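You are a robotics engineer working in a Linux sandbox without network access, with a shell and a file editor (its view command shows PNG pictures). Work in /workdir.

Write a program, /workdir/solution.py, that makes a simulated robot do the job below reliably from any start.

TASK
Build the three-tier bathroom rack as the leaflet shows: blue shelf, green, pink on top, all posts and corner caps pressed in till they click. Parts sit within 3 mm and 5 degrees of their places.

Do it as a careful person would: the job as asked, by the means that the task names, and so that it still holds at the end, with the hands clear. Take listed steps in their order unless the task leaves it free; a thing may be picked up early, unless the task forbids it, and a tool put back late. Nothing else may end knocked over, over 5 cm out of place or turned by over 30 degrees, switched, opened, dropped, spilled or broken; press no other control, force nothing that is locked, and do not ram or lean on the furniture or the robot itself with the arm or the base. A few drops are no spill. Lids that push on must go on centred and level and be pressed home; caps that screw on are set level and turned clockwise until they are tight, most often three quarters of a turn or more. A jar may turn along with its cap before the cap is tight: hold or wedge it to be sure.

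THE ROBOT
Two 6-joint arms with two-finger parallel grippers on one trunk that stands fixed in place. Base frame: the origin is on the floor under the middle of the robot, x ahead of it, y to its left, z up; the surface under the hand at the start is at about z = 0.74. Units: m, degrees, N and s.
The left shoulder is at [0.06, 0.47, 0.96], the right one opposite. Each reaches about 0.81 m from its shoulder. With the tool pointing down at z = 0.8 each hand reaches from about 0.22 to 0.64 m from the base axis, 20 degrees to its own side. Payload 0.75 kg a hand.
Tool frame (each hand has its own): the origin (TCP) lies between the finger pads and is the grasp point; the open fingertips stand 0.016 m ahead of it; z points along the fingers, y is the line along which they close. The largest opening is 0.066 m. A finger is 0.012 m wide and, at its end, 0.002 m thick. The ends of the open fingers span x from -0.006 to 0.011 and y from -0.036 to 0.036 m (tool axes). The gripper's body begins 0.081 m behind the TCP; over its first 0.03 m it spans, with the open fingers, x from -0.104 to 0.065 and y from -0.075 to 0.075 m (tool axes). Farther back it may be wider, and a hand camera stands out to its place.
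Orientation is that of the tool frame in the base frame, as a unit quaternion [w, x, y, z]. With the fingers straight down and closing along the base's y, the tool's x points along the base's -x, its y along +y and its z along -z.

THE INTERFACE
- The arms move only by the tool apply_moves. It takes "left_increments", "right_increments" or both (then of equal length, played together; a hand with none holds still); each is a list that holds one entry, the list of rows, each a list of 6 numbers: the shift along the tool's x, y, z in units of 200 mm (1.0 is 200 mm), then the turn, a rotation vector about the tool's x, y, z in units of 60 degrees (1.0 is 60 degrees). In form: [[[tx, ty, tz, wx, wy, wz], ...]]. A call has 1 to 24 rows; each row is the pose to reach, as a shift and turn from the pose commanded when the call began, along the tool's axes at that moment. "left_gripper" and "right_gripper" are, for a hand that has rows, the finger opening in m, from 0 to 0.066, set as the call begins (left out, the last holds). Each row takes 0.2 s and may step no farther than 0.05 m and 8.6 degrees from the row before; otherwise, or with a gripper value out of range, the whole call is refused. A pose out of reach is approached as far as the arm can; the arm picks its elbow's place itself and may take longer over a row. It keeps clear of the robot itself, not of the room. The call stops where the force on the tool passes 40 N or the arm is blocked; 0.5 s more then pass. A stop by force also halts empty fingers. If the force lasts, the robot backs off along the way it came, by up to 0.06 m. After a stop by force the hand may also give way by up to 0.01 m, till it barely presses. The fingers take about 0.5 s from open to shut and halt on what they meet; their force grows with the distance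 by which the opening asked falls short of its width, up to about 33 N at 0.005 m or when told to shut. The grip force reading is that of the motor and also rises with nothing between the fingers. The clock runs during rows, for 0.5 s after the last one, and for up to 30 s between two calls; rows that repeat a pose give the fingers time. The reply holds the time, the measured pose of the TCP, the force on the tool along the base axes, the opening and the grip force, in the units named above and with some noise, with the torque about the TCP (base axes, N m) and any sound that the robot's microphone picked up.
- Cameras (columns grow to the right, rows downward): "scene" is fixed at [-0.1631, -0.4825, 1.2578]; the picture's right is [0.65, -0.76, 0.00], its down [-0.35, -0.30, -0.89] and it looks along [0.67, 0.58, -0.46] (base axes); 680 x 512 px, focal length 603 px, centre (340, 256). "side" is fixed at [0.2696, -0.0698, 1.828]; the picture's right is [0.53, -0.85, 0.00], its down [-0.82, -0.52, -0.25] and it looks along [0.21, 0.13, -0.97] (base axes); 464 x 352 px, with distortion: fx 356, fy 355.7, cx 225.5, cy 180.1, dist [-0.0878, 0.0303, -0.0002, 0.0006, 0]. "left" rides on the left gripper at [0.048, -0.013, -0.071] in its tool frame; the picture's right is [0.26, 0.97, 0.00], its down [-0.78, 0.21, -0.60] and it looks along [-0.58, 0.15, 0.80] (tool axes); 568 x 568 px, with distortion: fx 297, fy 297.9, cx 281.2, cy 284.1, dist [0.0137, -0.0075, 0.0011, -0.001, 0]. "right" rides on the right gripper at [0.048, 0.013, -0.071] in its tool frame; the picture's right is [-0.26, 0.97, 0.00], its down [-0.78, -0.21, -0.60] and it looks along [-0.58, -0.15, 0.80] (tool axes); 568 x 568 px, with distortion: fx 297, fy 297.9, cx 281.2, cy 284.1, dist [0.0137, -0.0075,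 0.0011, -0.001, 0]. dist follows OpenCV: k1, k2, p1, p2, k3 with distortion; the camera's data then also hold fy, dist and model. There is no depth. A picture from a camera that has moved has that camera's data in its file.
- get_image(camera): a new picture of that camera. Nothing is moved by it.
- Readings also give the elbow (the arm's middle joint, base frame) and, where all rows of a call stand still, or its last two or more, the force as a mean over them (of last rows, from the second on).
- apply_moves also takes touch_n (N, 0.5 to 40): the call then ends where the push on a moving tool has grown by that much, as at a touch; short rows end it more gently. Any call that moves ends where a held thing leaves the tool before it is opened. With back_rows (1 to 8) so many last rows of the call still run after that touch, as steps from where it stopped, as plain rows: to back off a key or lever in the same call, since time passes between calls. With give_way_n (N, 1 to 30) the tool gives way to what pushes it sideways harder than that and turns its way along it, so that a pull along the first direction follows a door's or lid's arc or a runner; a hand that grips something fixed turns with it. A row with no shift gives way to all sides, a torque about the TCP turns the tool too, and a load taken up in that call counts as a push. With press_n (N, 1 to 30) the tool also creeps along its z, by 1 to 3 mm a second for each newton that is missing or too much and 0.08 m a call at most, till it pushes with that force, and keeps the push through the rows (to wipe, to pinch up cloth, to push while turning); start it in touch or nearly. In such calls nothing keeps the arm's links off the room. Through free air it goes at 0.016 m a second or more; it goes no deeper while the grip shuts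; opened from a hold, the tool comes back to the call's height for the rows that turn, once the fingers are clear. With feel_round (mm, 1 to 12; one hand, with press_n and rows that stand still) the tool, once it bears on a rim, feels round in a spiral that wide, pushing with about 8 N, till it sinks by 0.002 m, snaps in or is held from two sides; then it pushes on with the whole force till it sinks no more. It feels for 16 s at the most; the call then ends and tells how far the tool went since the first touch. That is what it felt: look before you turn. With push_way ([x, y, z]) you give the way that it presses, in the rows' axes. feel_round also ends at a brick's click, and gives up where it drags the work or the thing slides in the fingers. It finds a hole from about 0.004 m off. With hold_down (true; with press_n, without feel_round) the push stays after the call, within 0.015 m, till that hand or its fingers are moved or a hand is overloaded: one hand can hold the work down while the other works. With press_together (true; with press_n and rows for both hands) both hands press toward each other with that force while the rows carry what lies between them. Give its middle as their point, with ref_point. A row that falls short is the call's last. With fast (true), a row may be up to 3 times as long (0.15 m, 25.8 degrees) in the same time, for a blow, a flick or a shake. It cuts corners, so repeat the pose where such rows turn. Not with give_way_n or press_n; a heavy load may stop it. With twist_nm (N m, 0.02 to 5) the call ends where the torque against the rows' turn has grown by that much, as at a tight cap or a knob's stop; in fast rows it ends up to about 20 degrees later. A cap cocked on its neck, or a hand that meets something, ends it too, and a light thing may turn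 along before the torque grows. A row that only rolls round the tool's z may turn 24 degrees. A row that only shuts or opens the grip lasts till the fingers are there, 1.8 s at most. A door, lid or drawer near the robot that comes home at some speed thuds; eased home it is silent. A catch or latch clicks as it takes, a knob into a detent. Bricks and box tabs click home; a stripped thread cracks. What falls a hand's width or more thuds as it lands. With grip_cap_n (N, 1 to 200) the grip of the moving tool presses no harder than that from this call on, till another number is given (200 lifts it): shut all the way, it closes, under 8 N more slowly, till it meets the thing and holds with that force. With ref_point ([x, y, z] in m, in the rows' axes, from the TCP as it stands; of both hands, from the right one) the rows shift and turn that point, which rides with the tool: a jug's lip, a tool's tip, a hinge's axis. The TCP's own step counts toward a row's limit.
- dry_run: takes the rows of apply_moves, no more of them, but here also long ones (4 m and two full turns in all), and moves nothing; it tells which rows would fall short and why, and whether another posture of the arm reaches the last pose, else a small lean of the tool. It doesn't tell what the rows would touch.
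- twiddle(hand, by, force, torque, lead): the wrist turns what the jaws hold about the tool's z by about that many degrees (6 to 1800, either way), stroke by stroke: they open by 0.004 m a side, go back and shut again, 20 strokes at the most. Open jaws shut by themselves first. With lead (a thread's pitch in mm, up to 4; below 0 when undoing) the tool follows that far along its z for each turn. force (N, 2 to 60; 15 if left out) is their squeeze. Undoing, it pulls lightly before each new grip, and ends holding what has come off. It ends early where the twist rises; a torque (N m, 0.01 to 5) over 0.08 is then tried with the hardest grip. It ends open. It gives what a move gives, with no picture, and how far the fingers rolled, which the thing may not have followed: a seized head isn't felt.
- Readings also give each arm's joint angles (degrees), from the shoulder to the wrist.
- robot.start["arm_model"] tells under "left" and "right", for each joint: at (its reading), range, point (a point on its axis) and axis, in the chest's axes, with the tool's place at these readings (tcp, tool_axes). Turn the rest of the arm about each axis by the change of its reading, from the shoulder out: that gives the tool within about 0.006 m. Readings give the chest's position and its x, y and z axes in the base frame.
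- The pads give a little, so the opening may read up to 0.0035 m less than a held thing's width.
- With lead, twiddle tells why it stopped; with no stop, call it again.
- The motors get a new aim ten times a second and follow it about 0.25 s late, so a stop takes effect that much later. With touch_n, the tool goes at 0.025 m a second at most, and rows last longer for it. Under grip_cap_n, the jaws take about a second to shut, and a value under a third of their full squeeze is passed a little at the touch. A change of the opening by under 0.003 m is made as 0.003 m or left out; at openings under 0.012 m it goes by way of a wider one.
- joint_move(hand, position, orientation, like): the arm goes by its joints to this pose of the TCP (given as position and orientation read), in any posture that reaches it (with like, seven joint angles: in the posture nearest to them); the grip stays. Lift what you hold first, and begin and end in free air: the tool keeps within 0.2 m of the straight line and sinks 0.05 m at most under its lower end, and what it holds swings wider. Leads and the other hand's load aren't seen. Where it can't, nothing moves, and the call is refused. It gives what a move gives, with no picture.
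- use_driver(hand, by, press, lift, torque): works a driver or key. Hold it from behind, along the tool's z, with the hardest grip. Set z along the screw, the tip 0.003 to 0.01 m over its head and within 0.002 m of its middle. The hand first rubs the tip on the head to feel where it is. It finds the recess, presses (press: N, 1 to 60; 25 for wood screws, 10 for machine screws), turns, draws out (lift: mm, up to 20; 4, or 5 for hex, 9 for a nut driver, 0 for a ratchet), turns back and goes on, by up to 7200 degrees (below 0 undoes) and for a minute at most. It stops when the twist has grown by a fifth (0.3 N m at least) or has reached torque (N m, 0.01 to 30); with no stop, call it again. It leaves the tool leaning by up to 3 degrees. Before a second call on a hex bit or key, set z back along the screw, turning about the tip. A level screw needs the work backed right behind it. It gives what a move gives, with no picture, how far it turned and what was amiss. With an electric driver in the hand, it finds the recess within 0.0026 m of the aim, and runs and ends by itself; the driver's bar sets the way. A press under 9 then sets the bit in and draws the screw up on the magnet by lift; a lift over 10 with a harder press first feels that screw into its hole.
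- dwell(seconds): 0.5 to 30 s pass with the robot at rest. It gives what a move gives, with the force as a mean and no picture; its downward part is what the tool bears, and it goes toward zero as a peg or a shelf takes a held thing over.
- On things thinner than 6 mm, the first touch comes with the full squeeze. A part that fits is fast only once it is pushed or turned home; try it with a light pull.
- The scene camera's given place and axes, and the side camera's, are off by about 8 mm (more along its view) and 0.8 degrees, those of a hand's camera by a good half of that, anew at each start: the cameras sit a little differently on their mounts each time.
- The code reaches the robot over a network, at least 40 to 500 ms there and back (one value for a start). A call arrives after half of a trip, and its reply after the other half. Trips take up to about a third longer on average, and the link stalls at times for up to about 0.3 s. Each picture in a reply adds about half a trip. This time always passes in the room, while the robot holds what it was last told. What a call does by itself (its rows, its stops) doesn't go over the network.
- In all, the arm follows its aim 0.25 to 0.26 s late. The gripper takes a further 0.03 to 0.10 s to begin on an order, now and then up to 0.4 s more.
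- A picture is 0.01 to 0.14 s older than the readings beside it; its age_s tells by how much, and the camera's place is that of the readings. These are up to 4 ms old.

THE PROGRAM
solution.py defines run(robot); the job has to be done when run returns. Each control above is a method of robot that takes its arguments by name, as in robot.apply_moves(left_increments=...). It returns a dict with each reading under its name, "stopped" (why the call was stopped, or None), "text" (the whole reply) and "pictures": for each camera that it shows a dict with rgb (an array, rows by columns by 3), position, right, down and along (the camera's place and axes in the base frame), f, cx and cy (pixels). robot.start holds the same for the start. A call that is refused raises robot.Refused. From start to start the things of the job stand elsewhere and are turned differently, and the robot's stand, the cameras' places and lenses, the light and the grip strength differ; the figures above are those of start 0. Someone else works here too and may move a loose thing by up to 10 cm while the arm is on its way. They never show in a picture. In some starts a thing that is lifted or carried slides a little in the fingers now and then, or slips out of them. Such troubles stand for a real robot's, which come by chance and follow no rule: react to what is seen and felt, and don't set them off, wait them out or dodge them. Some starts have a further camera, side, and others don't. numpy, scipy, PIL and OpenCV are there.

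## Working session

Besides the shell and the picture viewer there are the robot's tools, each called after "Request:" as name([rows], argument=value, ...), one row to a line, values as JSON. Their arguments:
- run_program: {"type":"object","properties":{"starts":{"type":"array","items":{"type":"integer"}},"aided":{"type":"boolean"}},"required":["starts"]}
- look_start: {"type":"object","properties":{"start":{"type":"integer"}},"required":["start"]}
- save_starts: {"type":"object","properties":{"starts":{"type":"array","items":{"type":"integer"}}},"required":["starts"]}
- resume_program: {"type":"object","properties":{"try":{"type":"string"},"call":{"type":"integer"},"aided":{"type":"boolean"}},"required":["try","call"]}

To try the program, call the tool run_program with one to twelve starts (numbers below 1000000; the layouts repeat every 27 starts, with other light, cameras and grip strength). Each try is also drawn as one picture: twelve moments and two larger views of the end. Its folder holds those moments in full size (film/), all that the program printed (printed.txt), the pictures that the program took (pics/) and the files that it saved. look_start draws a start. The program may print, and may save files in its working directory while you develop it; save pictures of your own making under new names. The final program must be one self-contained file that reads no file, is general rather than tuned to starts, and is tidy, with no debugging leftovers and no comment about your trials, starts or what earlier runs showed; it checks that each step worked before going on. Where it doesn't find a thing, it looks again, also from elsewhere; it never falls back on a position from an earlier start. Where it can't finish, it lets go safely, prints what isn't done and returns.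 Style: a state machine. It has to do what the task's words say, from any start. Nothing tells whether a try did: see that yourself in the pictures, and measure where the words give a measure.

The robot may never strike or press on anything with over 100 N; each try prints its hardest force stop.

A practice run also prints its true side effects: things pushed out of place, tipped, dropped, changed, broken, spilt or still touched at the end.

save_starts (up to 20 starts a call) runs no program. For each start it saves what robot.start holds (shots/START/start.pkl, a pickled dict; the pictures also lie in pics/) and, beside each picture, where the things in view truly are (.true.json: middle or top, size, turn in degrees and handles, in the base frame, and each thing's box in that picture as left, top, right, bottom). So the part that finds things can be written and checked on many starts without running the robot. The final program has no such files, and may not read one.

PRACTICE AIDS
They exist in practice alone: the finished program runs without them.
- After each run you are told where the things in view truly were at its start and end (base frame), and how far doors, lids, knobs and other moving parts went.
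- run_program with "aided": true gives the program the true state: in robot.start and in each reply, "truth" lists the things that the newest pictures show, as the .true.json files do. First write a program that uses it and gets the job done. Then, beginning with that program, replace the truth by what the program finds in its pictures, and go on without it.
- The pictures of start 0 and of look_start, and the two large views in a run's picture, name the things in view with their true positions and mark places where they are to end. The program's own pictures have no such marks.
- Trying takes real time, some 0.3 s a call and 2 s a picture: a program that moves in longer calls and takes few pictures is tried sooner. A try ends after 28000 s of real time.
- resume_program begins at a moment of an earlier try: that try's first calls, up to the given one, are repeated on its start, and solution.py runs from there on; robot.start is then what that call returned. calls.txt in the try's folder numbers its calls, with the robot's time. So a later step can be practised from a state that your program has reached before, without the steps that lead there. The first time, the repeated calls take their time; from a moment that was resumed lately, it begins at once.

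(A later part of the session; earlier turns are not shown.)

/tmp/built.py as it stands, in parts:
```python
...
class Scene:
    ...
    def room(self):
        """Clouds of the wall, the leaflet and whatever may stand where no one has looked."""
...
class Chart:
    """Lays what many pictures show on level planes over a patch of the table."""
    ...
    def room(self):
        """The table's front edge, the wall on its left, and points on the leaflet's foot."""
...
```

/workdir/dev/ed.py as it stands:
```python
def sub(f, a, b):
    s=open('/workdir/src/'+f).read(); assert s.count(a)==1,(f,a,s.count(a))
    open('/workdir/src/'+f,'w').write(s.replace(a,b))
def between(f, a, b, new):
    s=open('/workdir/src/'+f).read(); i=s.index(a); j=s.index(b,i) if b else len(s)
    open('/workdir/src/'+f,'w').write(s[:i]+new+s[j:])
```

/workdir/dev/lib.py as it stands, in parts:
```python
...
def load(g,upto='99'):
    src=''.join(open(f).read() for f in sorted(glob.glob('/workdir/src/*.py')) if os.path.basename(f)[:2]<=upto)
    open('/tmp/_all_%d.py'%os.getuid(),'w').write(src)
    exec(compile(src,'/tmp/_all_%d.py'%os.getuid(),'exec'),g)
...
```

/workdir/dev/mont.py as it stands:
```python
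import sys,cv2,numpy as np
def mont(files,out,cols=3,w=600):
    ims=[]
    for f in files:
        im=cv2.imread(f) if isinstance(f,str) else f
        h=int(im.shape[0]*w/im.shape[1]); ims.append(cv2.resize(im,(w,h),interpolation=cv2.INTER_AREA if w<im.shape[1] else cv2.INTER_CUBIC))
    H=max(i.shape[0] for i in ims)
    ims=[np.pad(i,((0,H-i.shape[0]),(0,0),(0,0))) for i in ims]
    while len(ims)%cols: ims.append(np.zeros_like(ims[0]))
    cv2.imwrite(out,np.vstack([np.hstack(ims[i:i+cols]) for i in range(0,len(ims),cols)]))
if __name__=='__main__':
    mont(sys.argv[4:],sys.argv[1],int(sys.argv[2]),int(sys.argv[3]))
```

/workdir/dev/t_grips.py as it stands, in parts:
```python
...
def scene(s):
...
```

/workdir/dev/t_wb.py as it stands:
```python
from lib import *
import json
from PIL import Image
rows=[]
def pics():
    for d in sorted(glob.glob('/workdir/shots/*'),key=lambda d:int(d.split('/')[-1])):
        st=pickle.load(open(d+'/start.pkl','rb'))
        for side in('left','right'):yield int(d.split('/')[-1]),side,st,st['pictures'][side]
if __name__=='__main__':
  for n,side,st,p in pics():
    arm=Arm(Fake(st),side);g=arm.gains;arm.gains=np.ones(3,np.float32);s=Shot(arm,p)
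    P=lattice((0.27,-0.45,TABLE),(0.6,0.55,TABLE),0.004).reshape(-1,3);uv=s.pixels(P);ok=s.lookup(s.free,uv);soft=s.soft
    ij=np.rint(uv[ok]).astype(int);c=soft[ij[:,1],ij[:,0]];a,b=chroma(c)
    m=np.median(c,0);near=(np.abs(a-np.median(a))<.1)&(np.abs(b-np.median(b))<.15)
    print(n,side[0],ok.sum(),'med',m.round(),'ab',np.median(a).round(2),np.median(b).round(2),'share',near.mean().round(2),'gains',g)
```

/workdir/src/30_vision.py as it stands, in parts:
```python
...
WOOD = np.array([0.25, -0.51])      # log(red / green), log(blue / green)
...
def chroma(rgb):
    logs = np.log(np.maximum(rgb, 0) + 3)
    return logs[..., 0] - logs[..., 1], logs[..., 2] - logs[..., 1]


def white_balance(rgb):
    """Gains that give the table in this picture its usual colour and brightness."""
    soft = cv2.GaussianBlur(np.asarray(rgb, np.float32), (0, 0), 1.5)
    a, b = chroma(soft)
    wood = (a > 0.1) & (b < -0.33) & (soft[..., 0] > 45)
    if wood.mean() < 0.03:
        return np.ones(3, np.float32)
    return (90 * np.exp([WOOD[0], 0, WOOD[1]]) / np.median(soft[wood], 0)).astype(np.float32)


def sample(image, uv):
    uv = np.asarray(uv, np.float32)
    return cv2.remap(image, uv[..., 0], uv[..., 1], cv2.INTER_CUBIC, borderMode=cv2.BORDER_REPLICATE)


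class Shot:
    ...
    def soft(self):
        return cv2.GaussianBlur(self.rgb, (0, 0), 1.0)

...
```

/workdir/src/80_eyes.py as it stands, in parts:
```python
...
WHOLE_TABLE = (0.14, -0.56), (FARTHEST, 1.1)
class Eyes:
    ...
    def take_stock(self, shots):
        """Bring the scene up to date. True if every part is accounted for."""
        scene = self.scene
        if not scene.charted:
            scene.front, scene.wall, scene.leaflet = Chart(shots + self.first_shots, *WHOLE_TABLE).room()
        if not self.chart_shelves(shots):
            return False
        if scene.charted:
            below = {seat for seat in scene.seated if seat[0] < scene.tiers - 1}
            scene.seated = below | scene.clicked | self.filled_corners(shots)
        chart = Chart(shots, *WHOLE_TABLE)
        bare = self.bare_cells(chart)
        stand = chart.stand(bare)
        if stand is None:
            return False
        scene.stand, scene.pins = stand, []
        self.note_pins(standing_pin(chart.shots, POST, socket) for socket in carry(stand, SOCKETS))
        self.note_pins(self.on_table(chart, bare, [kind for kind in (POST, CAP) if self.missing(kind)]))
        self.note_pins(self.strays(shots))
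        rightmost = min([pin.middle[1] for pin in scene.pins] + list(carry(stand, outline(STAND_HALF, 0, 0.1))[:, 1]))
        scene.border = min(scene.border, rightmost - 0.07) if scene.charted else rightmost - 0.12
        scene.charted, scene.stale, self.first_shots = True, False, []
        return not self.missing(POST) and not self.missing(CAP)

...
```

```bash
cd /workdir/dev; cat > t_wb2.py <<'E'
from lib import *
import json
from PIL import Image
for d in sys.argv[1:]:
  print(d)
  for f in sorted(glob.glob(d+'/pics/*_left.png')+glob.glob(d+'/pics/*_right.png'))[:int(os.environ.get('N',60))]:
    rgb=np.float32(Image.open(f))[...,:3];soft=cv2.GaussianBlur(rgb,(0,0),1.5);a,b=chroma(soft)
    w=(a-b>0.2)&(b<-0.15)&(a>-0.15)&(soft[...,0]>40)
    print('  ',f.split('/')[-1],w.mean().round(2),np.median(soft[w],0).round(),np.median(a[w]).round(2),np.median(b[w]).round(2))
E
python t_wb2.py ../runs/029_start30; N=2 python t_wb2.py ../runs/029_start{28,29,34,35,36,37,44}; cat ../runs/029_start30/pics/000_left.json
```

```text
../runs/029_start30
   000_left.png 0.31 [101.  95.  69.] 0.06 -0.32
   000_right.png 0.52 [126.  98.  63.] 0.24 -0.42
   003_left.png 0.26 [94. 88. 63.] 0.05 -0.32
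   006_left.png 0.21 [79. 76. 54.] 0.04 -0.32
   008_left.png 0.28 [80. 77. 55.] 0.04 -0.32
   012_left.png 0.24 [87. 83. 59.] 0.05 -0.33
   015_left.png 0.23 [76. 72. 52.] 0.05 -0.33
   018_left.png 0.36 [77. 74. 53.] 0.04 -0.31
   022_left.png 0.2 [80. 76. 54.] 0.04 -0.29
   026_left.png 0.14 [77. 73. 51.] 0.05 -0.34
   028_left.png 0.17 [70. 68. 49.] 0.03 -0.31
   031_left.png 0.24 [80. 76. 53.] 0.04 -0.32
   033_left.png 0.22 [76. 73. 51.] 0.04 -0.33
   036_left.png 0.19 [70. 67. 47.] 0.03 -0.32
   038_left.png 0.14 [71. 67. 48.] 0.05 -0.32
   041_left.png 0.28 [74. 71. 51.] 0.03 -0.32
   044_left.png 0.24 [81. 76. 55.] 0.04 -0.32
   050_left.png 0.24 [96. 92. 70.] 0.04 -0.26
   055_right.png 0.21 [102.  79.  49.] 0.24 -0.46
   058_right.png 0.21 [100.  78.  49.] 0.24 -0.46
   060_right.png 0.23 [101.  78.  49.] 0.25 -0.47
   063_right.png 0.21 [94. 75. 48.] 0.21 -0.41
   065_right.png 0.4 [117.  91.  57.] 0.23 -0.43
   069_right.png 0.16 [101.  79.  49.] 0.24 -0.47
   072_right.png 0.21 [98. 78. 49.] 0.24 -0.45
   076_right.png 0.46 [130. 104.  68.] 0.23 -0.41
   080_right.png 0.25 [91. 72. 45.] 0.23 -0.44
   082_right.png 0.23 [113.  89.  56.] 0.24 -0.45
   085_right.png 0.21 [117.  90.  56.] 0.25 -0.47
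   087_right.png 0.19 [102.  79.  49.] 0.24 -0.46
   091_left.png 0.3 [74. 71. 50.] 0.03 -0.32
   095_left.png 0.3 [79. 76. 55.] 0.04 -0.29
   099_left.png 0.38 [79. 75. 53.] 0.04 -0.31
   101_left.png 0.22 [77. 72. 51.] 0.03 -0.29
   103_left.png 0.28 [98. 93. 67.] 0.05 -0.31
   106_left.png 0.23 [77. 73. 52.] 0.04 -0.31
   108_left.png 0.3 [93. 87. 63.] 0.06 -0.32
   110_left.png 0.3 [88. 82. 58.] 0.06 -0.3
   114_left.png 0.35 [114. 106.  74.] 0.06 -0.33
   118_right.png 0.34 [125.  99.  64.] 0.24 -0.42
   120_right.png 0.36 [133. 104.  67.] 0.24 -0.41
   122_right.png 0.52 [125.  99.  64.] 0.24 -0.42
   124_right.png 0.47 [134. 103.  65.] 0.24 -0.43
   127_right.png 0.47 [132. 103.  66.] 0.24 -0.41
   129_right.png 0.56 [127.  99.  63.] 0.25 -0.43
   131_right.png 0.51 [143. 111.  71.] 0.25 -0.42
../runs/029_start28
   000_left.png 0.43 [106.  84.  49.] 0.23 -0.52
   000_right.png 0.53 [108.  88.  54.] 0.21 -0.5
../runs/029_start29
   000_left.png 0.42 [136. 105.  62.] 0.25 -0.5
   000_right.png 0.52 [143. 106.  62.] 0.29 -0.51
../runs/029_start34
   000_left.png 0.4 [130.  99.  55.] 0.26 -0.58
   000_right.png 0.56 [155. 120.  67.] 0.25 -0.56
../runs/029_start35
   000_left.png 0.3 [108.  88.  60.] 0.21 -0.44
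   000_right.png 0.56 [111.  78.  44.] 0.36 -0.54
../runs/029_start36
   000_left.png 0.37 [119.  95.  59.] 0.24 -0.49
   000_right.png 0.54 [111.  90.  55.] 0.24 -0.47
../runs/029_start37
   000_left.png 0.43 [114.  87.  50.] 0.25 -0.49
   000_right.png 0.52 [113.  86.  50.] 0.28 -0.5
../runs/029_start44
   000_left.png 0.35 [112.  88.  53.] 0.24 -0.46
   000_right.png 0.5 [124.  97.  62.] 0.25 -0.43
{"position": [0.2826, 0.1123, 1.0923], "right": [-0.2534, 0.9673, 0.0073], "down": [0.781, 0.2001, 0.5918], "along": [0.5709, 0.1556, -0.8062], "f": 297.0, "cx": 281.2, "cy": 284.1, "fy": 297.9, "dist": [0.0137, -0.0075, 0.0011, -0.001, 0], "model": "radial", "age_s": 0.016}
```

Request:
save_starts(starts=[30,120,121,122,123,124,125,126,127,128,129,130,131,132,133,134,135,136,137,138])

```text
shots/30: start.pkl, pics/000_scene.true.json, pics/000_right.true.json, pics/000_left.true.json, pics/000_side.true.json
shots/120: start.pkl, pics/000_scene.true.json, pics/000_right.true.json, pics/000_left.true.json, pics/000_side.true.json
shots/121: start.pkl, pics/000_scene.true.json, pics/000_right.true.json, pics/000_left.true.json, pics/000_side.true.json
shots/122: start.pkl, pics/000_scene.true.json, pics/000_right.true.json, pics/000_left.true.json, pics/000_side.true.json
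shots/123: start.pkl, pics/000_scene.true.json, pics/000_right.true.json, pics/000_left.true.json, pics/000_side.true.json
shots/124: start.pkl, pics/000_scene.true.json, pics/000_right.true.json, pics/000_left.true.json, pics/000_side.true.json
shots/125: start.pkl, pics/000_scene.true.json, pics/000_right.true.json, pics/000_left.true.json, pics/000_side.true.json
shots/126: start.pkl, pics/000_scene.true.json, pics/000_right.true.json, pics/000_left.true.json, pics/000_side.true.json
shots/127: start.pkl, pics/000_scene.true.json, pics/000_right.true.json, pics/000_left.true.json, pics/000_side.true.json
shots/128: start.pkl, pics/000_scene.true.json, pics/000_right.true.json, pics/000_left.true.json, pics/000_side.true.json
shots/129: start.pkl, pics/000_scene.true.json, pics/000_right.true.json, pics/000_left.true.json, pics/000_side.true.json
shots/130: start.pkl, pics/000_scene.true.json, pics/000_right.true.json, pics/000_left.true.json, pics/000_side.true.json
shots/131: start.pkl, pics/000_scene.true.json, pics/000_right.true.json, pics/000_left.true.json, pics/000_side.true.json
shots/132: start.pkl, pics/000_scene.true.json, pics/000_right.true.json, pics/000_left.true.json, pics/000_side.true.json
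shots/133: start.pkl, pics/000_scene.true.json, pics/000_right.true.json, pics/000_left.true.json, pics/000_side.true.json
shots/134: start.pkl, pics/000_scene.true.json, pics/000_right.true.json, pics/000_left.true.json, pics/000_side.true.json
shots/135: start.pkl, pics/000_scene.true.json, pics/000_right.true.json, pics/000_left.true.json, pics/000_side.true.json
shots/136: start.pkl, pics/000_scene.true.json, pics/000_right.true.json, pics/000_left.true.json, pics/000_side.true.json
shots/137: start.pkl, pics/000_scene.true.json, pics/000_right.true.json, pics/000_left.true.json, pics/000_side.true.json
shots/138: start.pkl, pics/000_scene.true.json, pics/000_right.true.json, pics/000_left.true.json, pics/000_side.true.json
```

```bash
cd /workdir/dev; cat > t_cam.py <<'E'
from t_wb import *
R=[]
for n,side,st,p in pics():
    rgb=np.float32(p['rgb']);soft=cv2.GaussianBlur(rgb,(0,0),1.5);a,b=chroma(soft)
    w=(a-b>0.25)&(b<-0.15)&(a>-0.15)&(soft[...,0]>40);m=np.median(soft[w],0)
    g=rgb.mean(2);hp=g-cv2.medianBlur(g,5)
    cn=(rgb[...,0]-rgb[...,1]);cn=cn-cv2.GaussianBlur(cn,(0,0),2)
    g1=cv2.GaussianBlur(g,(0,0),.6);g2=cv2.GaussianBlur(g,(0,0),2.5)
    gr=lambda im:np.hypot(cv2.Sobel(im,-1,1,0),cv2.Sobel(im,-1,0,1))
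    e1,e2=gr(g1),gr(g2);sel=e2>np.percentile(e2,99)
    R.append((n,side=='right',w.mean(),m[1],np.median(a[w]),np.median(b[w]),np.std(hp[w][np.abs(hp[w])<15])/m[1]*90,1.48*np.median(np.abs(cn[w]))/m[1]*90,np.percentile(e1[sel],90)/np.median(e2[sel]),(rgb.max(2)>=254).mean(),np.percentile(g,2)/m[1]*90))
R=np.array(R)
for k,name in enumerate(['share','green','a','b','noise','cnoise','sharp','sat','black']):
    o=np.argsort(R[:,k+2]);f=lambda i:f"{int(R[i,0])}{'lr'[int(R[i,1])]}:{R[i,k+2]:.2f}"
    print(name,*[f(i) for i in o[:6]],'| med',np.median(R[:,k+2]).round(2),'|',*[f(i) for i in o[-6:]])
E
python t_cam.py
```

```text
share 13l:0.28 30l:0.29 109r:0.30 26l:0.30 12l:0.30 22l:0.30 | med 0.42 | 12r:0.54 114r:0.55 106r:0.56 9r:0.56 133r:0.57 25r:0.58
green 0l:61.05 123l:63.74 112r:68.54 125l:69.60 122r:70.94 126r:71.19 | med 88.93 | 1r:111.05 1l:111.86 116r:114.04 131r:116.39 14r:118.80 103l:157.96
a 30l:0.06 114l:0.17 105l:0.17 135l:0.18 13l:0.18 110l:0.18 | med 0.25 | 117l:0.30 129l:0.30 122l:0.30 103r:0.30 14l:0.31 117r:0.32
b 138l:-0.61 132r:-0.57 138r:-0.57 6l:-0.57 16l:-0.56 136l:-0.55 | med -0.49 | 30r:-0.42 101r:-0.42 1l:-0.40 105r:-0.40 11r:-0.36 30l:-0.32
noise 103l:0.89 114l:0.96 110l:0.97 26l:1.01 4r:1.04 135l:1.05 | med 1.69 | 109r:2.59 135r:2.62 136l:2.70 123l:2.91 22r:2.92 125l:3.04
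cnoise 14r:0.53 114l:0.61 103l:0.61 6r:0.62 4r:0.64 25r:0.65 | med 0.93 | 133l:1.67 136l:1.71 22r:1.79 109r:1.84 125l:2.02 123l:2.03
sharp 110l:2.36 123l:2.45 112r:2.49 8r:2.49 103l:2.50 128l:2.50 | med 2.97 | 16l:3.34 8l:3.38 11l:3.40 24l:3.40 138r:3.46 2r:3.50
sat 0l:0.00 0r:0.00 1l:0.00 2l:0.00 3l:0.00 2r:0.00 | med 0.0 | 21r:0.01 127r:0.01 128r:0.01 124r:0.01 103r:0.01 103l:0.10
black 136l:5.63 124r:8.49 132r:8.66 101r:8.76 8l:8.95 133l:9.19 | med 14.69 | 4l:20.07 110r:20.13 120l:20.22 30r:20.41 103l:21.46 13l:21.69
```

```bash
cd /workdir/dev; python mont.py /tmp/m.png 3 520 ../shots/103/pics/000_left.png ../shots/103/pics/000_right.png ../shots/123/pics/000_left.png ../shots/125/pics/000_left.png ../shots/110/pics/000_left.png ../shots/109/pics/000_right.png; python - <<'E'
import pickle
for n in (103,109):
    s=pickle.load(open(f'/workdir/shots/{n}/start.pkl','rb'));print(n,s['right_position'],s['left_position'],s['right_orientation'])
E
```

```text
103 [0.3405, -0.6996, 0.9945] [0.3249, 0.1411, 1.0528] [-0.016, -0.001, 1.0, 0.011]
109 [0.3351, -0.7086, 1.0576] [0.3667, 0.2009, 1.0265] [-0.015, 0.001, 1.0, 0.011]
```

View /tmp/m.png

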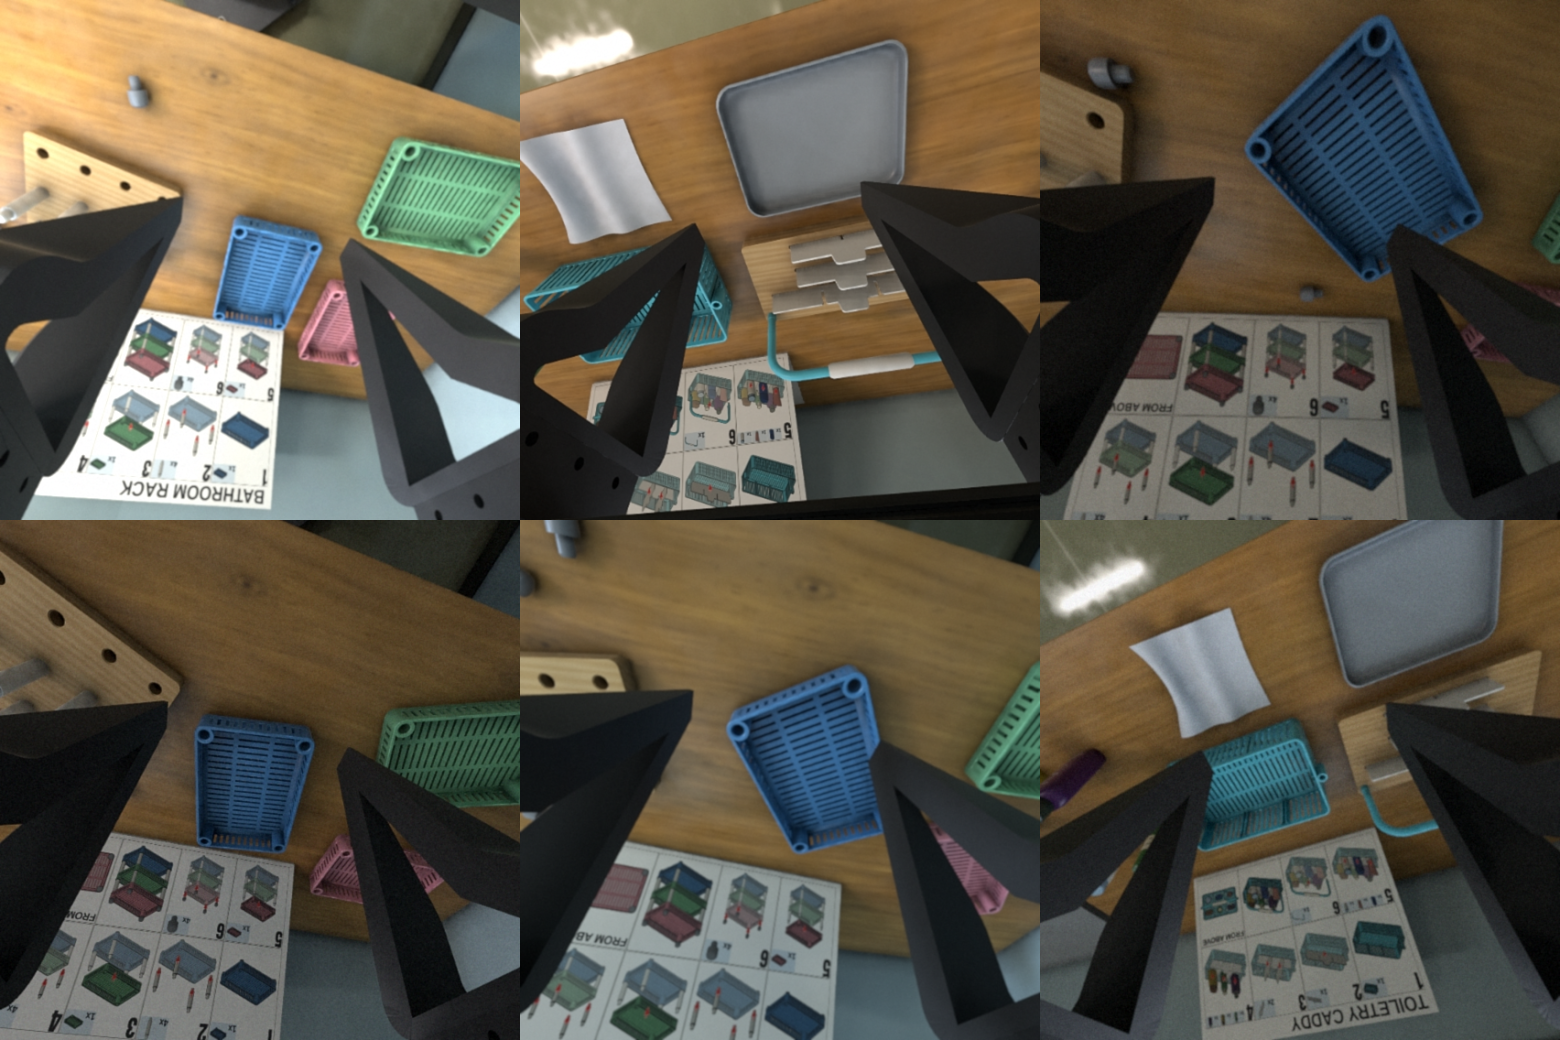

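```bash
cd /workdir/dev; cat > t_wb3.py <<'E'
from t_wb import *
def wb2(rgb):
    pixels = cv2.GaussianBlur(np.asarray(rgb, np.float32), (0, 0), 1.5)[::3,::3].reshape(-1, 3)
    pixels = pixels[pixels.max(1) < 250]
    a, b = chroma(pixels)
    wood = a - b > np.percentile(a - b, 88) - 0.18
    for _ in range(2):
        wood = np.hypot(a - np.median(a[wood]), b - np.median(b[wood])) < 0.15
    return (90 * np.exp([WOOD[0], 0, WOOD[1]]) / np.median(pixels[wood], 0)).astype(np.float32)
R=[];S=[]
for n,side,st,p in pics():
    g0=white_balance(p['rgb']);g1=wb2(p['rgb']);d=np.log(g1/g0);R.append((n,side=='right',d[1],d[0]-d[1],d[2]-d[1]))
    for c in ([1.25,1,.8],[.8,1,1.25],[1,1.2,1],[1.15,.9,1.15],[.5,.5,.5]):
        g=wb2(np.clip(np.rint(p['rgb']*np.array(c)),0,255));d=np.log(g*c/g1);S.append((n,side=='right',d[1],d[0]-d[1],d[2]-d[1]))
for R in(np.array(R),np.array(S)):
  for k,name in enumerate(['bright','a','b']):
    o=np.argsort(R[:,k+2]);f=lambda i:f"{int(R[i,0])}{'lr'[int(R[i,1])]}:{R[i,k+2]:.3f}"
    print(name,*[f(i) for i in o[:5]],'| med',np.median(R[:,k+2]).round(3),'|',*[f(i) for i in o[-5:]])
E
python t_wb3.py
```

```text
bright 30l:-0.060 11r:-0.047 105r:-0.018 134l:-0.015 1l:-0.014 | med 0.013 | 123r:0.049 25r:0.050 15r:0.051 106r:0.059 104r:0.060
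a 132r:-0.026 24r:-0.023 133r:-0.015 25r:-0.014 106r:-0.014 | med -0.002 | 1l:0.004 12l:0.004 105r:0.005 11r:0.020 30l:0.190
b 30l:-0.184 11r:-0.043 105r:-0.022 26l:-0.013 134l:-0.012 | med 0.008 | 15r:0.051 25r:0.052 135r:0.053 132r:0.055 106r:0.068
bright 103l:-0.038 103l:-0.037 104r:-0.032 123r:-0.031 23r:-0.021 | med -0.0 | 23r:0.008 104r:0.008 116l:0.010 103l:0.052 103l:0.107
a 5l:-0.004 133r:-0.004 3r:-0.004 112r:-0.003 23r:-0.003 | med 0.0 | 103l:0.005 104r:0.005 24r:0.005 123r:0.005 103l:0.005
b 123r:-0.023 104r:-0.019 2r:-0.014 23r:-0.013 119r:-0.013 | med -0.0 | 102l:0.006 104r:0.006 11r:0.006 103l:0.006 103l:0.022
```

```bash
cd /workdir/dev; sed -i 's/< 0.15$/< 0.21/; s/range(2):/range(3):/' t_wb3.py; python t_wb3.py
```

```text
bright 5l:-0.077 123r:-0.074 30l:-0.073 11r:-0.050 119l:-0.050 | med -0.001 | 135r:0.010 136l:0.013 12l:0.015 132r:0.027 103l:0.031
a 132r:-0.020 128r:-0.006 135r:-0.005 6l:-0.005 4r:-0.005 | med 0.001 | 105r:0.012 106r:0.014 123r:0.019 11r:0.022 30l:0.194
b 30l:-0.198 11r:-0.055 123r:-0.043 106r:-0.042 5l:-0.042 | med -0.003 | 4r:0.012 136l:0.012 128r:0.015 135r:0.024 132r:0.029
bright 103l:-0.042 103l:-0.040 132r:-0.016 12l:-0.011 120l:-0.009 | med -0.0 | 118l:0.014 116l:0.015 116l:0.034 103l:0.056 103l:0.112
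a 118l:-0.003 103l:-0.003 102l:-0.003 138l:-0.003 3r:-0.003 | med 0.0 | 13l:0.004 133r:0.004 116l:0.004 4l:0.005 132r:0.006
b 103l:-0.014 103l:-0.012 135r:-0.012 132r:-0.009 137l:-0.008 | med -0.0 | 102l:0.006 4l:0.006 118l:0.007 103l:0.013 103l:0.029
```

```bash
cd /workdir/dev; cat ed.py; python - <<'E'
from ed import *
between('30_vision.py','def white_balance(rgb):','def sample(','''def white_balance(rgb):
    """Gains that give the table, the warmest large thing in a picture, its usual colour and brightness."""
    pixels = cv2.GaussianBlur(np.asarray(rgb, np.float32), (0, 0), 1.5).reshape(-1, 3)
    pixels = pixels[pixels.max(1) < 250]
    a, b = chroma(pixels)
    wood = a - b > np.percentile(a - b, 88) - 0.18
    for _ in range(3):
        wood = np.hypot(a - np.median(a[wood]), b - np.median(b[wood])) < 0.18
    return (90 * np.exp([WOOD[0], 0, WOOD[1]]) / np.median(pixels[wood], 0)).astype(np.float32)


''')
sub('80_eyes.py','''            scene.front, scene.wall, scene.leaflet = Chart(shots + self.first_shots, *WHOLE_TABLE).room()
''','''            scene.front, wall, scene.leaflet = Chart(shots + self.first_shots, *WHOLE_TABLE).room()
            scene.wall = max(scene.wall, wall)
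''')
E
grep -n -A12 'def white_balance' ../src/30_vision.py; python build.py; cat ../src/60_space.py
```

```text
def sub(f, a, b):
    s=open('/workdir/src/'+f).read(); assert s.count(a)==1,(f,a,s.count(a))
    open('/workdir/src/'+f,'w').write(s.replace(a,b))
def between(f, a, b, new):
    s=open('/workdir/src/'+f).read(); i=s.index(a); j=s.index(b,i) if b else len(s)
    open('/workdir/src/'+f,'w').write(s[:i]+new+s[j:])
16:def white_balance(rgb):
17-    """Gains that give the table, the warmest large thing in a picture, its usual colour and brightness."""
18-    pixels = cv2.GaussianBlur(np.asarray(rgb, np.float32), (0, 0), 1.5).reshape(-1, 3)
19-    pixels = pixels[pixels.max(1) < 250]
20-    a, b = chroma(pixels)
21-    wood = a - b > np.percentile(a - b, 88) - 0.18
22-    for _ in range(3):
23-        wood = np.hypot(a - np.median(a[wood]), b - np.median(b[wood])) < 0.18
24-    return (90 * np.exp([WOOD[0], 0, WOOD[1]]) / np.median(pixels[wood], 0)).astype(np.float32)
25-
26-
27-def sample(image, uv):
28-    uv = np.asarray(uv, np.float32)
unused local reach hull_marks
unused local reach measure
2532 lines
# -------------------------------------------------------------- free space
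# An obstacle is a cloud of balls: rows of x, y, z and radius.

ROBOT_FRONT = 0.16
SWEEP = np.array([0.6, 0.6, 0.5, 0.25, 0.25, 0.15])     # how far the hand moves as each joint turns
BODY_MARGIN = 4 * MM        # the hand's body keeps this much farther off than its fingers


def balls(points, radius):
    points = np.reshape(points, (-1, 3))
    return np.c_[points, np.full(len(points), radius)]


def beads(a, b, spacing):
    return np.linspace(a, b, int(norm(np.subtract(b, a)) / spacing) + 2)


def lattice(low, high, spacing):
    """Points that fill a box."""
    ticks = [np.unique(np.linspace(a, b, int((b - a) / spacing) + 2)) for a, b in zip(low, high)]
    return np.stack(np.meshgrid(*ticks), -1).reshape(-1, 3)


def outline(half, height, spacing):
    corners = np.array([[1, 1, 0], [-1, 1, 0], [-1, -1, 0], [1, -1, 0]]) * [*half, 0] + Z * height
    return np.vstack([beads(a, b, spacing) for a, b in zip(corners, np.roll(corners, 1, 0))])


def shelf_cloud(T):
    half = SHELF_HALF - 2 * MM
    points = [outline(half, -2 * MM, 0.006), outline(half, -0.018, 0.01), outline(half, -0.032, 0.01),
              lattice([*-half, -0.032], [*half, -0.032], 0.03)]
    return np.vstack([balls(carry(T, np.vstack(points)), 2 * MM), balls(carry(T, HOLES - 0.008 * Z), 0.011)])


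def pin_cloud(kind, T):
    body = beads(0.004 * Z, (kind.body - 0.006) * Z, 0.007)
    pegs = np.array([-0.009, kind.top - 0.005])[:, None] * Z
    return np.vstack([balls(carry(T, body), kind.radius), balls(carry(T, pegs), 6 * MM)])


def stand_cloud(T):
    half = STAND_HALF - 2 * MM
    points = [outline(half, -2 * MM, 0.005), lattice([*-half, -2 * MM], [*half, -2 * MM], 0.012)]
    return balls(carry(T, np.vstack(points)), 2 * MM)


def arm_cloud(arm, q):
    points, T = arm.chain.frames(arm.bent(q))[0], arm.pose_at(q)
    boxes = hand_boxes(arm.opening)
    return np.vstack([
        balls(beads(points[1], points[2], 0.03), 0.06), balls(beads(points[2], points[3], 0.02), 0.04),
        balls(carry(T, np.vstack([lattice(*box, 0.008) for box in boxes[:12]])), 0.0),
        balls(carry(T, np.vstack([lattice(*box, 0.022) for box in boxes[12:]])), 3 * MM)])


@dataclass
class Load:
    """What a hand holds."""
    what: object                # a pin's kind or a shelf's colour
    grasp: np.ndarray           # its pose in the tool
    rest: np.ndarray = None     # a pose in which it can be let go
    rough: bool = False         # held so that it can only be put down again

    @property
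    def in_line(self):
        """Whether a pin points along the fingers, peg first."""
        return self.grasp[2, 2] < -np.cos(8 * DEG)

    @property
    def box(self):
        if self.what in COLOURS:
            return np.array([[[*-SHELF_HALF, -SHELF_HEIGHT[self.what]], [*SHELF_HALF, 0]]])
        r = self.what.radius
        return np.array([[[-r, -r, -PEG], [r, r, self.what.top]]])

    @property
    def held_at(self):
        """How high up a pin the pads hold it."""
        return carry(inverse(self.grasp), (PAD, 0, FINGERTIP - 6 * MM))[2]

    def centre(self):
        """Shut fingers bring a pin's axis into the plane between them."""
        point, axis = carry(self.grasp, self.held_at * Z), self.grasp[:3, 2]
        squared = pose(turn_between(axis, axis * [1, 0, 1]), point * [1, 0, 1])
        self.grasp = squared @ shifted(self.grasp, -point)

    def cloud(self, T):
        return shelf_cloud(T) if self.what in COLOURS else pin_cloud(self.what, T)


def joint_distance(a, b):
    return np.abs(b - a) @ SWEEP


class Space:
    """The room that an arm has among obstacles, with a given opening and load."""

    def __init__(self, arm, obstacles, opening=None, load=None):
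        self.arm, self.load = arm, load
        self.cloud = np.vstack([np.zeros((0, 4)), *obstacles])
        self.boxes = hand_boxes(arm.opening if opening is None else opening)
        self.fingers, self.body = box_corners(self.boxes[:FINGER_BOXES]), box_corners(self.boxes[FINGER_BOXES:])

    def clearance(self, q, low_work=0.0):
        """The least gap round the arm; low_work lets the fingers that much nearer the table."""
        points, _, T = self.arm.chain.frames(self.arm.bent(q))
        T = shifted(T, self.arm.errors[18:])
        body, tips = carry(T, self.body), carry(T, self.fingers)
        P, radii = carry(inverse(T), self.cloud[:, :3]), self.cloud[:, 3]
        gaps = [0.08, body[:, 2].min() - TABLE - BODY_MARGIN, body[:, 0].min() - ROBOT_FRONT]
        near = (np.abs(P + 0.1 * Z) - radii[:, None] < [0.19, 0.15, 0.2]).all(1)
        if near.any():
            distances = box_distances(P[near], self.boxes) - radii[near, None]
            gaps += [distances[:, :FINGER_BOXES].min(), distances[:, FINGER_BOXES:].min() - BODY_MARGIN]
        if self.load is not None:
            tips = np.vstack([tips, carry(T @ self.load.grasp, box_corners(self.load.box))])
            gaps.append((box_distances(carry(inverse(self.load.grasp), P), self.load.box)[:, 0] - radii).min(initial=1))
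        fore = points[3] - points[2]
        offsets = self.cloud[:, :3] - points[2]
        offsets -= np.clip(offsets @ fore / (fore @ fore), 0, 1)[:, None] * fore
        gaps.append((np.linalg.norm(offsets, axis=1) - radii).min(initial=1) - 0.04)
        return min(*gaps, tips[:, 2].min() - TABLE + low_work)

    @property
    def margin(self):
        return 0.02 if self.arm.calibrated else 0.05

    def passable(self, a, b):
        """Whether the joints may go straight from a to b; close to an end, the gap may be as small as there."""
        count = int(joint_distance(a, b) / 0.025) + 2
        first, last = (self.clearance(q) - 0.006 for q in (a, b))
        return all(self.clearance(a + (b - a) * k / count)
                   > min(first + k * 0.004, last + (count - k) * 0.004, self.margin) for k in range(1, count))

    def raised(self, q, lift):
        """The same tool axes, higher up, and drawn in if the reach needs it."""
        T = self.arm.pose_at(q)
        for inward in (0, 0.03, 0.06, 0.1, 0.15, 0.2):
            higher = self.arm.solve(shifted(T, lift * Z - inward * level(q[0])))
            if higher is not None and np.abs(higher - q).max() < 100 * DEG:
                return higher
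        return q

    def route(self, goal):
        """Joint angles to pass on the way to a goal, or None."""
        start = self.arm.q
        for up, down in ((0, 0), (0.06, 0), (0, 0.06), (0.06, 0.06), (0.13, 0.06), (0.06, 0.13), (0.13, 0.13),
                         (0.24, 0.13), (0.13, 0.24), (0.24, 0.24)):
            stops = [self.raised(q, lift) for q, lift in ((start, up), (goal, down)) if lift]
            if all(self.clearance(q) > self.margin for q in stops) and all(
                    self.passable(a, b) for a, b in zip([start] + stops, stops + [goal])):
                return stops + [goal]
        return self.search(start, goal)

    def search(self, start, goal):
        """Grow ways at random from both ends till two of them meet."""
        random, sides, chain = np.random.default_rng(0), ([[start]], [[goal]]), self.arm.chain
        for n in range(1500):
            own, other = sides[n % 2], sides[1 - n % 2]
            way = own[random.integers(len(own))]
            q = np.clip(way[-1] + random.normal(size=6) * random.uniform(0.03, 0.15) / SWEEP, chain.low, chain.high)
            if self.clearance(q) > self.margin and self.passable(way[-1], q):
                own.append(way + [q])
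                rest = min(other, key=lambda rest: joint_distance(q, rest[-1]))
                if self.passable(q, rest[-1]):
                    return self.shortened((own[-1] + rest[::-1])[::1 - 2 * (n % 2)])[1:]
        return None

    def shortened(self, path):
        if len(path) < 3:
            return path
        k = next(k for k in range(len(path) - 1, 0, -1) if k == 1 or self.passable(path[0], path[k]))
        return path[:1] + self.shortened(path[k:])
```

Request:
run_program(starts=[30,103,110,125], aided=true)

```text
start 30: the program ran to its end; ended at 1518 s after 783 calls; force stops 0; side effects: none; picture: runs/032_start30/film.png
truly, at the start (base frame, m): blue shelf middle [0.496, 0.214, 0.761], turned 146.0 degrees; green shelf middle [0.378, 0.482, 0.757], turned 98.0 degrees; pink shelf middle [0.658, 0.532, 0.757], turned 44.0 degrees; rack post middle [0.547, -0.009, 0.795], turned 91.0 degrees; rack post middle [0.548, -0.061, 0.795], turned 91.0 degrees; rack post middle [0.549, -0.113, 0.795], turned 91.0 degrees; rack post middle [0.55, -0.165, 0.795], turned 91.0 degrees; rack post middle [0.489, -0.01, 0.795], turned 91.0 degrees; rack post middle [0.49, -0.062, 0.795], turned 91.0 degrees; rack post middle [0.491, -0.114, 0.795], turned 91.0 degrees; rack post middle [0.492, -0.166, 0.795], turned 91.0 degrees; corner cap middle [0.393, -0.167, 0.751], turned -49.0 degrees; corner cap middle [0.577, -0.206, 0.751], turned 72.0 degrees; corner cap middle [0.308, -0.023, 0.751], turned 81.0 degrees; corner cap middle [0.449, -0.211, 0.751], turned -32.0 degrees; post stand middle [0.491, -0.088, 0.751], turned -89.0 degrees
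truly, at the end (base frame, m): blue shelf middle [0.393, 0.249, 0.761], turned -171.0 degrees; green shelf middle [0.392, 0.249, 0.865], turned 9.0 degrees; pink shelf middle [0.392, 0.249, 0.965], turned 9.0 degrees; rack post middle [0.309, 0.175, 0.915], turned -127.0 degrees; rack post middle [0.29, 0.292, 0.915], turned 130.0 degrees; rack post middle [0.495, 0.206, 0.815], turned -37.0 degrees; rack post middle [0.31, 0.175, 0.815], turned -174.0 degrees; rack post middle [0.475, 0.323, 0.915], turned 68.0 degrees; rack post middle [0.495, 0.206, 0.915], turned 140.0 degrees; rack post middle [0.29, 0.292, 0.815], turned 128.0 degrees; rack post middle [0.476, 0.323, 0.815], turned 23.0 degrees; corner cap middle [0.29, 0.292, 0.985], turned -78.0 degrees; corner cap middle [0.475, 0.323, 0.984], turned -86.0 degrees; corner cap middle [0.309, 0.176, 0.984], turned 101.0 degrees; corner cap middle [0.494, 0.207, 0.984], turned -140.0 degrees; short divider middle [0.485, -0.545, 0.783], turned -90.0 degrees
[301 626s] pass_pin: the right arm was stopped: stopped in row 11 (right hand): the held thing left the tool; the commanded pose is now the measured one
[734 1410s] inspect: not all caps are seen on the top shelf
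[783 1518s] The rack is built.
[783 1518s] end: setbacks 1 detours 2 cpu 111 MB 403

start 103: the program ran to its end; ended at 1407 s after 661 calls; force stops 0; side effects: none; picture: runs/032_start103/film.png
truly, at the start (base frame, m): blue shelf middle [0.57, 0.209, 0.761], turned 1.0 degrees; green shelf middle [0.365, 0.43, 0.757], turned -86.0 degrees; pink shelf middle [0.657, 0.411, 0.757], turned -178.0 degrees; rack post middle [0.58, 0.01, 0.795], turned 80.0 degrees; rack post middle [0.571, -0.041, 0.795], turned 80.0 degrees; rack post middle [0.561, -0.092, 0.795], turned 80.0 degrees; rack post middle [0.552, -0.143, 0.795], turned 80.0 degrees; rack post middle [0.523, 0.021, 0.795], turned 80.0 degrees; rack post middle [0.514, -0.031, 0.795], turned 80.0 degrees; rack post middle [0.504, -0.082, 0.795], turned 80.0 degrees; rack post middle [0.495, -0.133, 0.795], turned 80.0 degrees; corner cap middle [0.469, -0.367, 0.751], turned 64.0 degrees; corner cap middle [0.338, -0.008, 0.751], turned -165.0 degrees; corner cap middle [0.59, -0.231, 0.751], turned 131.0 degrees; corner cap middle [0.386, -0.324, 0.751], turned 135.0 degrees; grey dish middle [0.363, -0.66, 0.751], turned -90.0 degrees
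truly, at the end (base frame, m): blue shelf middle [0.373, 0.216, 0.761], turned 0.0 degrees; green shelf middle [0.373, 0.216, 0.865], turned -180.0 degrees; pink shelf middle [0.372, 0.216, 0.965], turned -180.0 degrees; rack post middle [0.467, 0.157, 0.915], turned 12.0 degrees; rack post middle [0.279, 0.156, 0.915], turned -167.0 degrees; rack post middle [0.467, 0.157, 0.815], turned -19.0 degrees; rack post middle [0.279, 0.274, 0.815], turned 73.0 degrees; rack post middle [0.278, 0.274, 0.915], turned 117.0 degrees; rack post middle [0.466, 0.275, 0.915], turned 131.0 degrees; rack post middle [0.279, 0.156, 0.815], turned 175.0 degrees; rack post middle [0.467, 0.275, 0.815], turned 98.0 degrees; corner cap middle [0.466, 0.275, 0.984], turned -89.0 degrees; corner cap middle [0.279, 0.156, 0.984], turned 73.0 degrees; corner cap middle [0.467, 0.157, 0.984], turned -160.0 degrees; corner cap middle [0.278, 0.274, 0.984], turned -81.0 degrees; short divider middle [0.485, -0.645, 0.783], turned -90.0 degrees
[116 291s] move_shelf: the left arm was stopped: stopped in row 4 (left hand): the held thing left the tool; the commanded pose is now the measured one
[661 1407s] The rack is built.
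[661 1407s] end: setbacks 0 detours 0 cpu 80 MB 400

start 110: the program ran to its end; ended at 1762 s after 859 calls; force stops 1, the hardest at 40 N; side effects: none; picture: runs/032_start110/film.png
truly, at the start (base frame, m): blue shelf middle [0.473, 0.133, 0.761], turned 34.0 degrees; green shelf middle [0.371, 0.416, 0.757], turned -87.0 degrees; pink shelf middle [0.609, 0.41, 0.757], turned -155.0 degrees; rack post middle [0.531, -0.086, 0.795], turned 101.0 degrees; rack post middle [0.54, -0.137, 0.795], turned 101.0 degrees; rack post middle [0.55, -0.188, 0.795], turned 101.0 degrees; rack post middle [0.56, -0.239, 0.795], turned 101.0 degrees; rack post middle [0.474, -0.097, 0.795], turned 101.0 degrees; rack post middle [0.483, -0.148, 0.795], turned 101.0 degrees; rack post middle [0.493, -0.199, 0.795], turned 101.0 degrees; rack post middle [0.503, -0.25, 0.795], turned 101.0 degrees; corner cap middle [0.345, -0.175, 0.751], turned -114.0 degrees; corner cap middle [0.337, -0.326, 0.751], turned -87.0 degrees; corner cap middle [0.629, -0.228, 0.751], turned 75.0 degrees; corner cap middle [0.306, -0.124, 0.751], turned 2.0 degrees; post stand middle [0.488, -0.173, 0.751], turned -79.0 degrees
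truly, at the end (base frame, m): blue shelf middle [0.334, 0.169, 0.761], turned 89.0 degrees; green shelf middle [0.334, 0.169, 0.865], turned -90.0 degrees; pink shelf middle [0.334, 0.169, 0.965], turned 90.0 degrees; rack post middle [0.394, 0.263, 0.915], turned 9.0 degrees; rack post middle [0.392, 0.075, 0.915], turned 5.0 degrees; rack post middle [0.276, 0.264, 0.915], turned 170.0 degrees; rack post middle [0.274, 0.075, 0.815], turned 169.0 degrees; rack post middle [0.392, 0.074, 0.815], turned -39.0 degrees; rack post middle [0.274, 0.076, 0.915], turned 35.0 degrees; rack post middle [0.394, 0.262, 0.815], turned 22.0 degrees; rack post middle [0.276, 0.263, 0.815], turned 6.0 degrees; corner cap middle [0.276, 0.264, 0.984], turned -96.0 degrees; corner cap middle [0.392, 0.075, 0.984], turned -126.0 degrees; corner cap middle [0.394, 0.263, 0.984], turned -155.0 degrees; corner cap middle [0.274, 0.076, 0.984], turned 121.0 degrees; short divider middle [0.485, -0.645, 0.783], turned -90.0 degrees
[550 1109s] pass_pin: the cap has slid in the right hand
[637 1304s] press_pin: the left arm was stopped: stopped in row 3 (left hand): the force on the tool passed its limit at 40 N (the readings are from after the stop); the commanded pose is now the measured one
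[701 1437s] press_pin: a cap does not go home
[754 1548s] fetch_pin: a cap is not where it was
[859 1762s] The rack is built.
[859 1762s] end: setbacks 0 detours 0 cpu 104 MB 401

start 125: the program ran to its end; ended at 1353 s after 634 calls; force stops 0; side effects: none; picture: runs/032_start125/film.png
truly, at the start (base frame, m): blue shelf middle [0.53, 0.142, 0.761], turned 10.0 degrees; green shelf middle [0.396, 0.395, 0.757], turned -68.0 degrees; pink shelf middle [0.659, 0.425, 0.757], turned -90.0 degrees; rack post middle [0.525, -0.041, 0.795], turned 67.0 degrees; rack post middle [0.504, -0.089, 0.795], turned 67.0 degrees; rack post middle [0.484, -0.137, 0.795], turned 67.0 degrees; rack post middle [0.463, -0.185, 0.795], turned 67.0 degrees; rack post middle [0.472, -0.018, 0.795], turned 67.0 degrees; rack post middle [0.451, -0.066, 0.795], turned 67.0 degrees; rack post middle [0.431, -0.114, 0.795], turned 67.0 degrees; rack post middle [0.41, -0.162, 0.795], turned 67.0 degrees; corner cap middle [0.448, -0.225, 0.751], turned 87.0 degrees; corner cap middle [0.595, -0.035, 0.751], turned 177.0 degrees; corner cap middle [0.385, -0.344, 0.751], turned -110.0 degrees; corner cap middle [0.354, -0.267, 0.751], turned -40.0 degrees; post stand middle [0.441, -0.09, 0.751], turned -113.0 degrees
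truly, at the end (base frame, m): blue shelf middle [0.393, 0.302, 0.761], turned -88.0 degrees; green shelf middle [0.393, 0.302, 0.865], turned 92.0 degrees; pink shelf middle [0.393, 0.302, 0.965], turned -89.0 degrees; rack post middle [0.337, 0.206, 0.915], turned -139.0 degrees; rack post middle [0.45, 0.397, 0.915], turned 101.0 degrees; rack post middle [0.332, 0.394, 0.815], turned 69.0 degrees; rack post middle [0.455, 0.209, 0.815], turned -66.0 degrees; rack post middle [0.332, 0.394, 0.915], turned 39.0 degrees; rack post middle [0.455, 0.209, 0.915], turned -35.0 degrees; rack post middle [0.337, 0.206, 0.815], turned 175.0 degrees; rack post middle [0.45, 0.397, 0.815], turned 10.0 degrees; corner cap middle [0.45, 0.397, 0.984], turned -63.0 degrees; corner cap middle [0.337, 0.206, 0.984], turned 106.0 degrees; corner cap middle [0.332, 0.394, 0.984], turned -58.0 degrees; corner cap middle [0.455, 0.209, 0.984], turned 166.0 degrees; short divider middle [0.485, -0.645, 0.783], turned -90.0 degrees
[634 1353s] The rack is built.
[634 1353s] end: setbacks 0 detours 1 cpu 88 MB 401
```

```bash
cd /workdir/runs/032_start30; grep -n '!!' log.txt; n=$(grep -n 'held thing left' log.txt | head -1 | cut -d: -f1); sed -n "$((n-14)),$((n+40))p" log.txt | cut -c1-260
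```

```text
139:!! pass_pin: the right arm was stopped: stopped in row 11 (right hand): the held thing left the tool; the commanded pose is now the measured one
433:!! inspect: not all caps are seen on the top shelf
463:!! The rack is built.
464:!! end: setbacks 1 detours 2 cpu 111 MB 403
  feel_in 0.008 [-1.16  0.95  7.2 ] [0.4 1.  3.5]
  feel_in 0 [-0.   -0.35  2.14] [-1.1  2.5  8.3]
   # 286 l t 595.2 rows 3 p [302.4 161.  841. ] F [1.8, -1.4, 17.7] w 0.0165 32.9  ['heard: snap']
    press 6.0 F [ 1.8 -1.4 17.7] sunk 1.3 tip [-0.28  0.24 -1.33] 1
== decide #289 t 600 tiers 1 seated 3 clicked 3 loose 9
== fetch_pin #289 t 600 tiers 1 seated 3 clicked 3 loose 9
  [24 #292] pick r post share 0.95 hits 89 moved(tool) [-1.85 -2.31  0.27] [ 0.63 -0.55  0.1 ] in tool [ -6.97  -1.89 112.1 ]
  shut on post 16.7 of 18.0 [1.8  1.36 1.64]
  slid? 1.12 0.92 [ 0.05 -0.11 -0.76  0.34 -0.2   0.15]
  [25 #299] gauge r post share 0.88 hits 95 moved(tool) [0.66 0.5  1.56] [-1.65  0.46 -0.23] in tool [-2.98  0.5  59.48]
== decide #299 t 618 tiers 1 seated 3 clicked 3 loose 8
== sweep #299 t 618 tiers 1 seated 3 clicked 3 loose 8
== pass_pin #299 t 618 tiers 1 seated 3 clicked 3 loose 8
  handover [ 52.71  53.95  73.16 153.24 100.01 149.79] [0.33 0.08 1.06] [ -51.72   -7.01   98.91  -10.34   48.6  -154.4 ]
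   # 301 r t 626.4 rows 20 p [419.1 -33.1 898.6] F [-7.4, -7.1, -1.5] w 0.0 22.0  ['stopped in row 11 (right hand): the held thing left the tool; the commanded pose is now the measured one']
!! pass_pin: the right arm was stopped: stopped in row 11 (right hand): the held thing left the tool; the commanded pose is now the measured one
== recover #301 t 626 tiers 1 seated 3 clicked 3 loose 8
== survey #302 t 628 tiers 1 seated 3 clicked 3 loose 8
  shots 340 18
    standing 0.85 0.97 4
    standing 0.96 0.95 3
    standing 0.91 0.9 3
    standing 0.04 0.05 4
    stand score 0.830297
    standing 0.0 0.0 4
    standing 0.0 0.0 4
    standing 0.04 0.14 3
    standing 0.9 0.97 4
    standing 0.01 0.0 4
    standing 0.0 0.0 4
    standing 0.87 0.97 4
    standing 0.21 0.66 4
    standing 0.05 0.15 4
    standing 0.89 0.97 4
    standing 0.88 0.97 4
    standing 0.03 0.0 2
    lying post [ 0.55 -0.53  0.75] 0.55 0.5 3
    lying post [ 0.59 -0.47  0.75] 0.54 0.36 2
    lying post [ 0.51 -0.56  0.75] 0.48 0.34 1
    lying post [ 0.59 -0.53  0.75] 0.45 0.49 2
    lying cap [ 0.35 -0.2   0.75] 0.89 0.9 3
    lying cap [ 0.29 -0.13  0.75] 0.84 0.92 3
    lying cap [ 0.31 -0.02  0.75] 0.81 0.91 3
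    lying cap [ 0.46 -0.2   0.75] 0.81 0.94 3
    lying cap [ 0.55 -0.49  0.75] 0.52 0.26 3
    lying cap [ 0.24 -0.45  0.75] 0.52 0.28 1
    lying cap [ 0.59 -0.44  0.75] 0.51 0.21 3
    lying cap [ 0.59 -0.51  0.75] 0.48 0.4 2
    lying cap [ 0.59 -0.47  0.75] 0.47 0.31 2
    lying cap [ 0.59 -0.49  0.75] 0.45 0.41 2
    lying post [ 0.49 -0.06  0.77] 0.85 0.98 3
== choose_site #340 t 701 tiers 1 seated 3 clicked 3 loose 9
== decide #340 t 701 tiers 1 seated 3 clicked 3 loose 9
== fetch_pin #340 t 701 tiers 1 seated 3 clicked 3 loose 9
  [26 #342] pick r post share 0.96 hits 137 moved(tool) [-0.73  0.4  -0.02] [-0.12 -0.52  0.01] in tool [  1.51   1.26 106.34]
```

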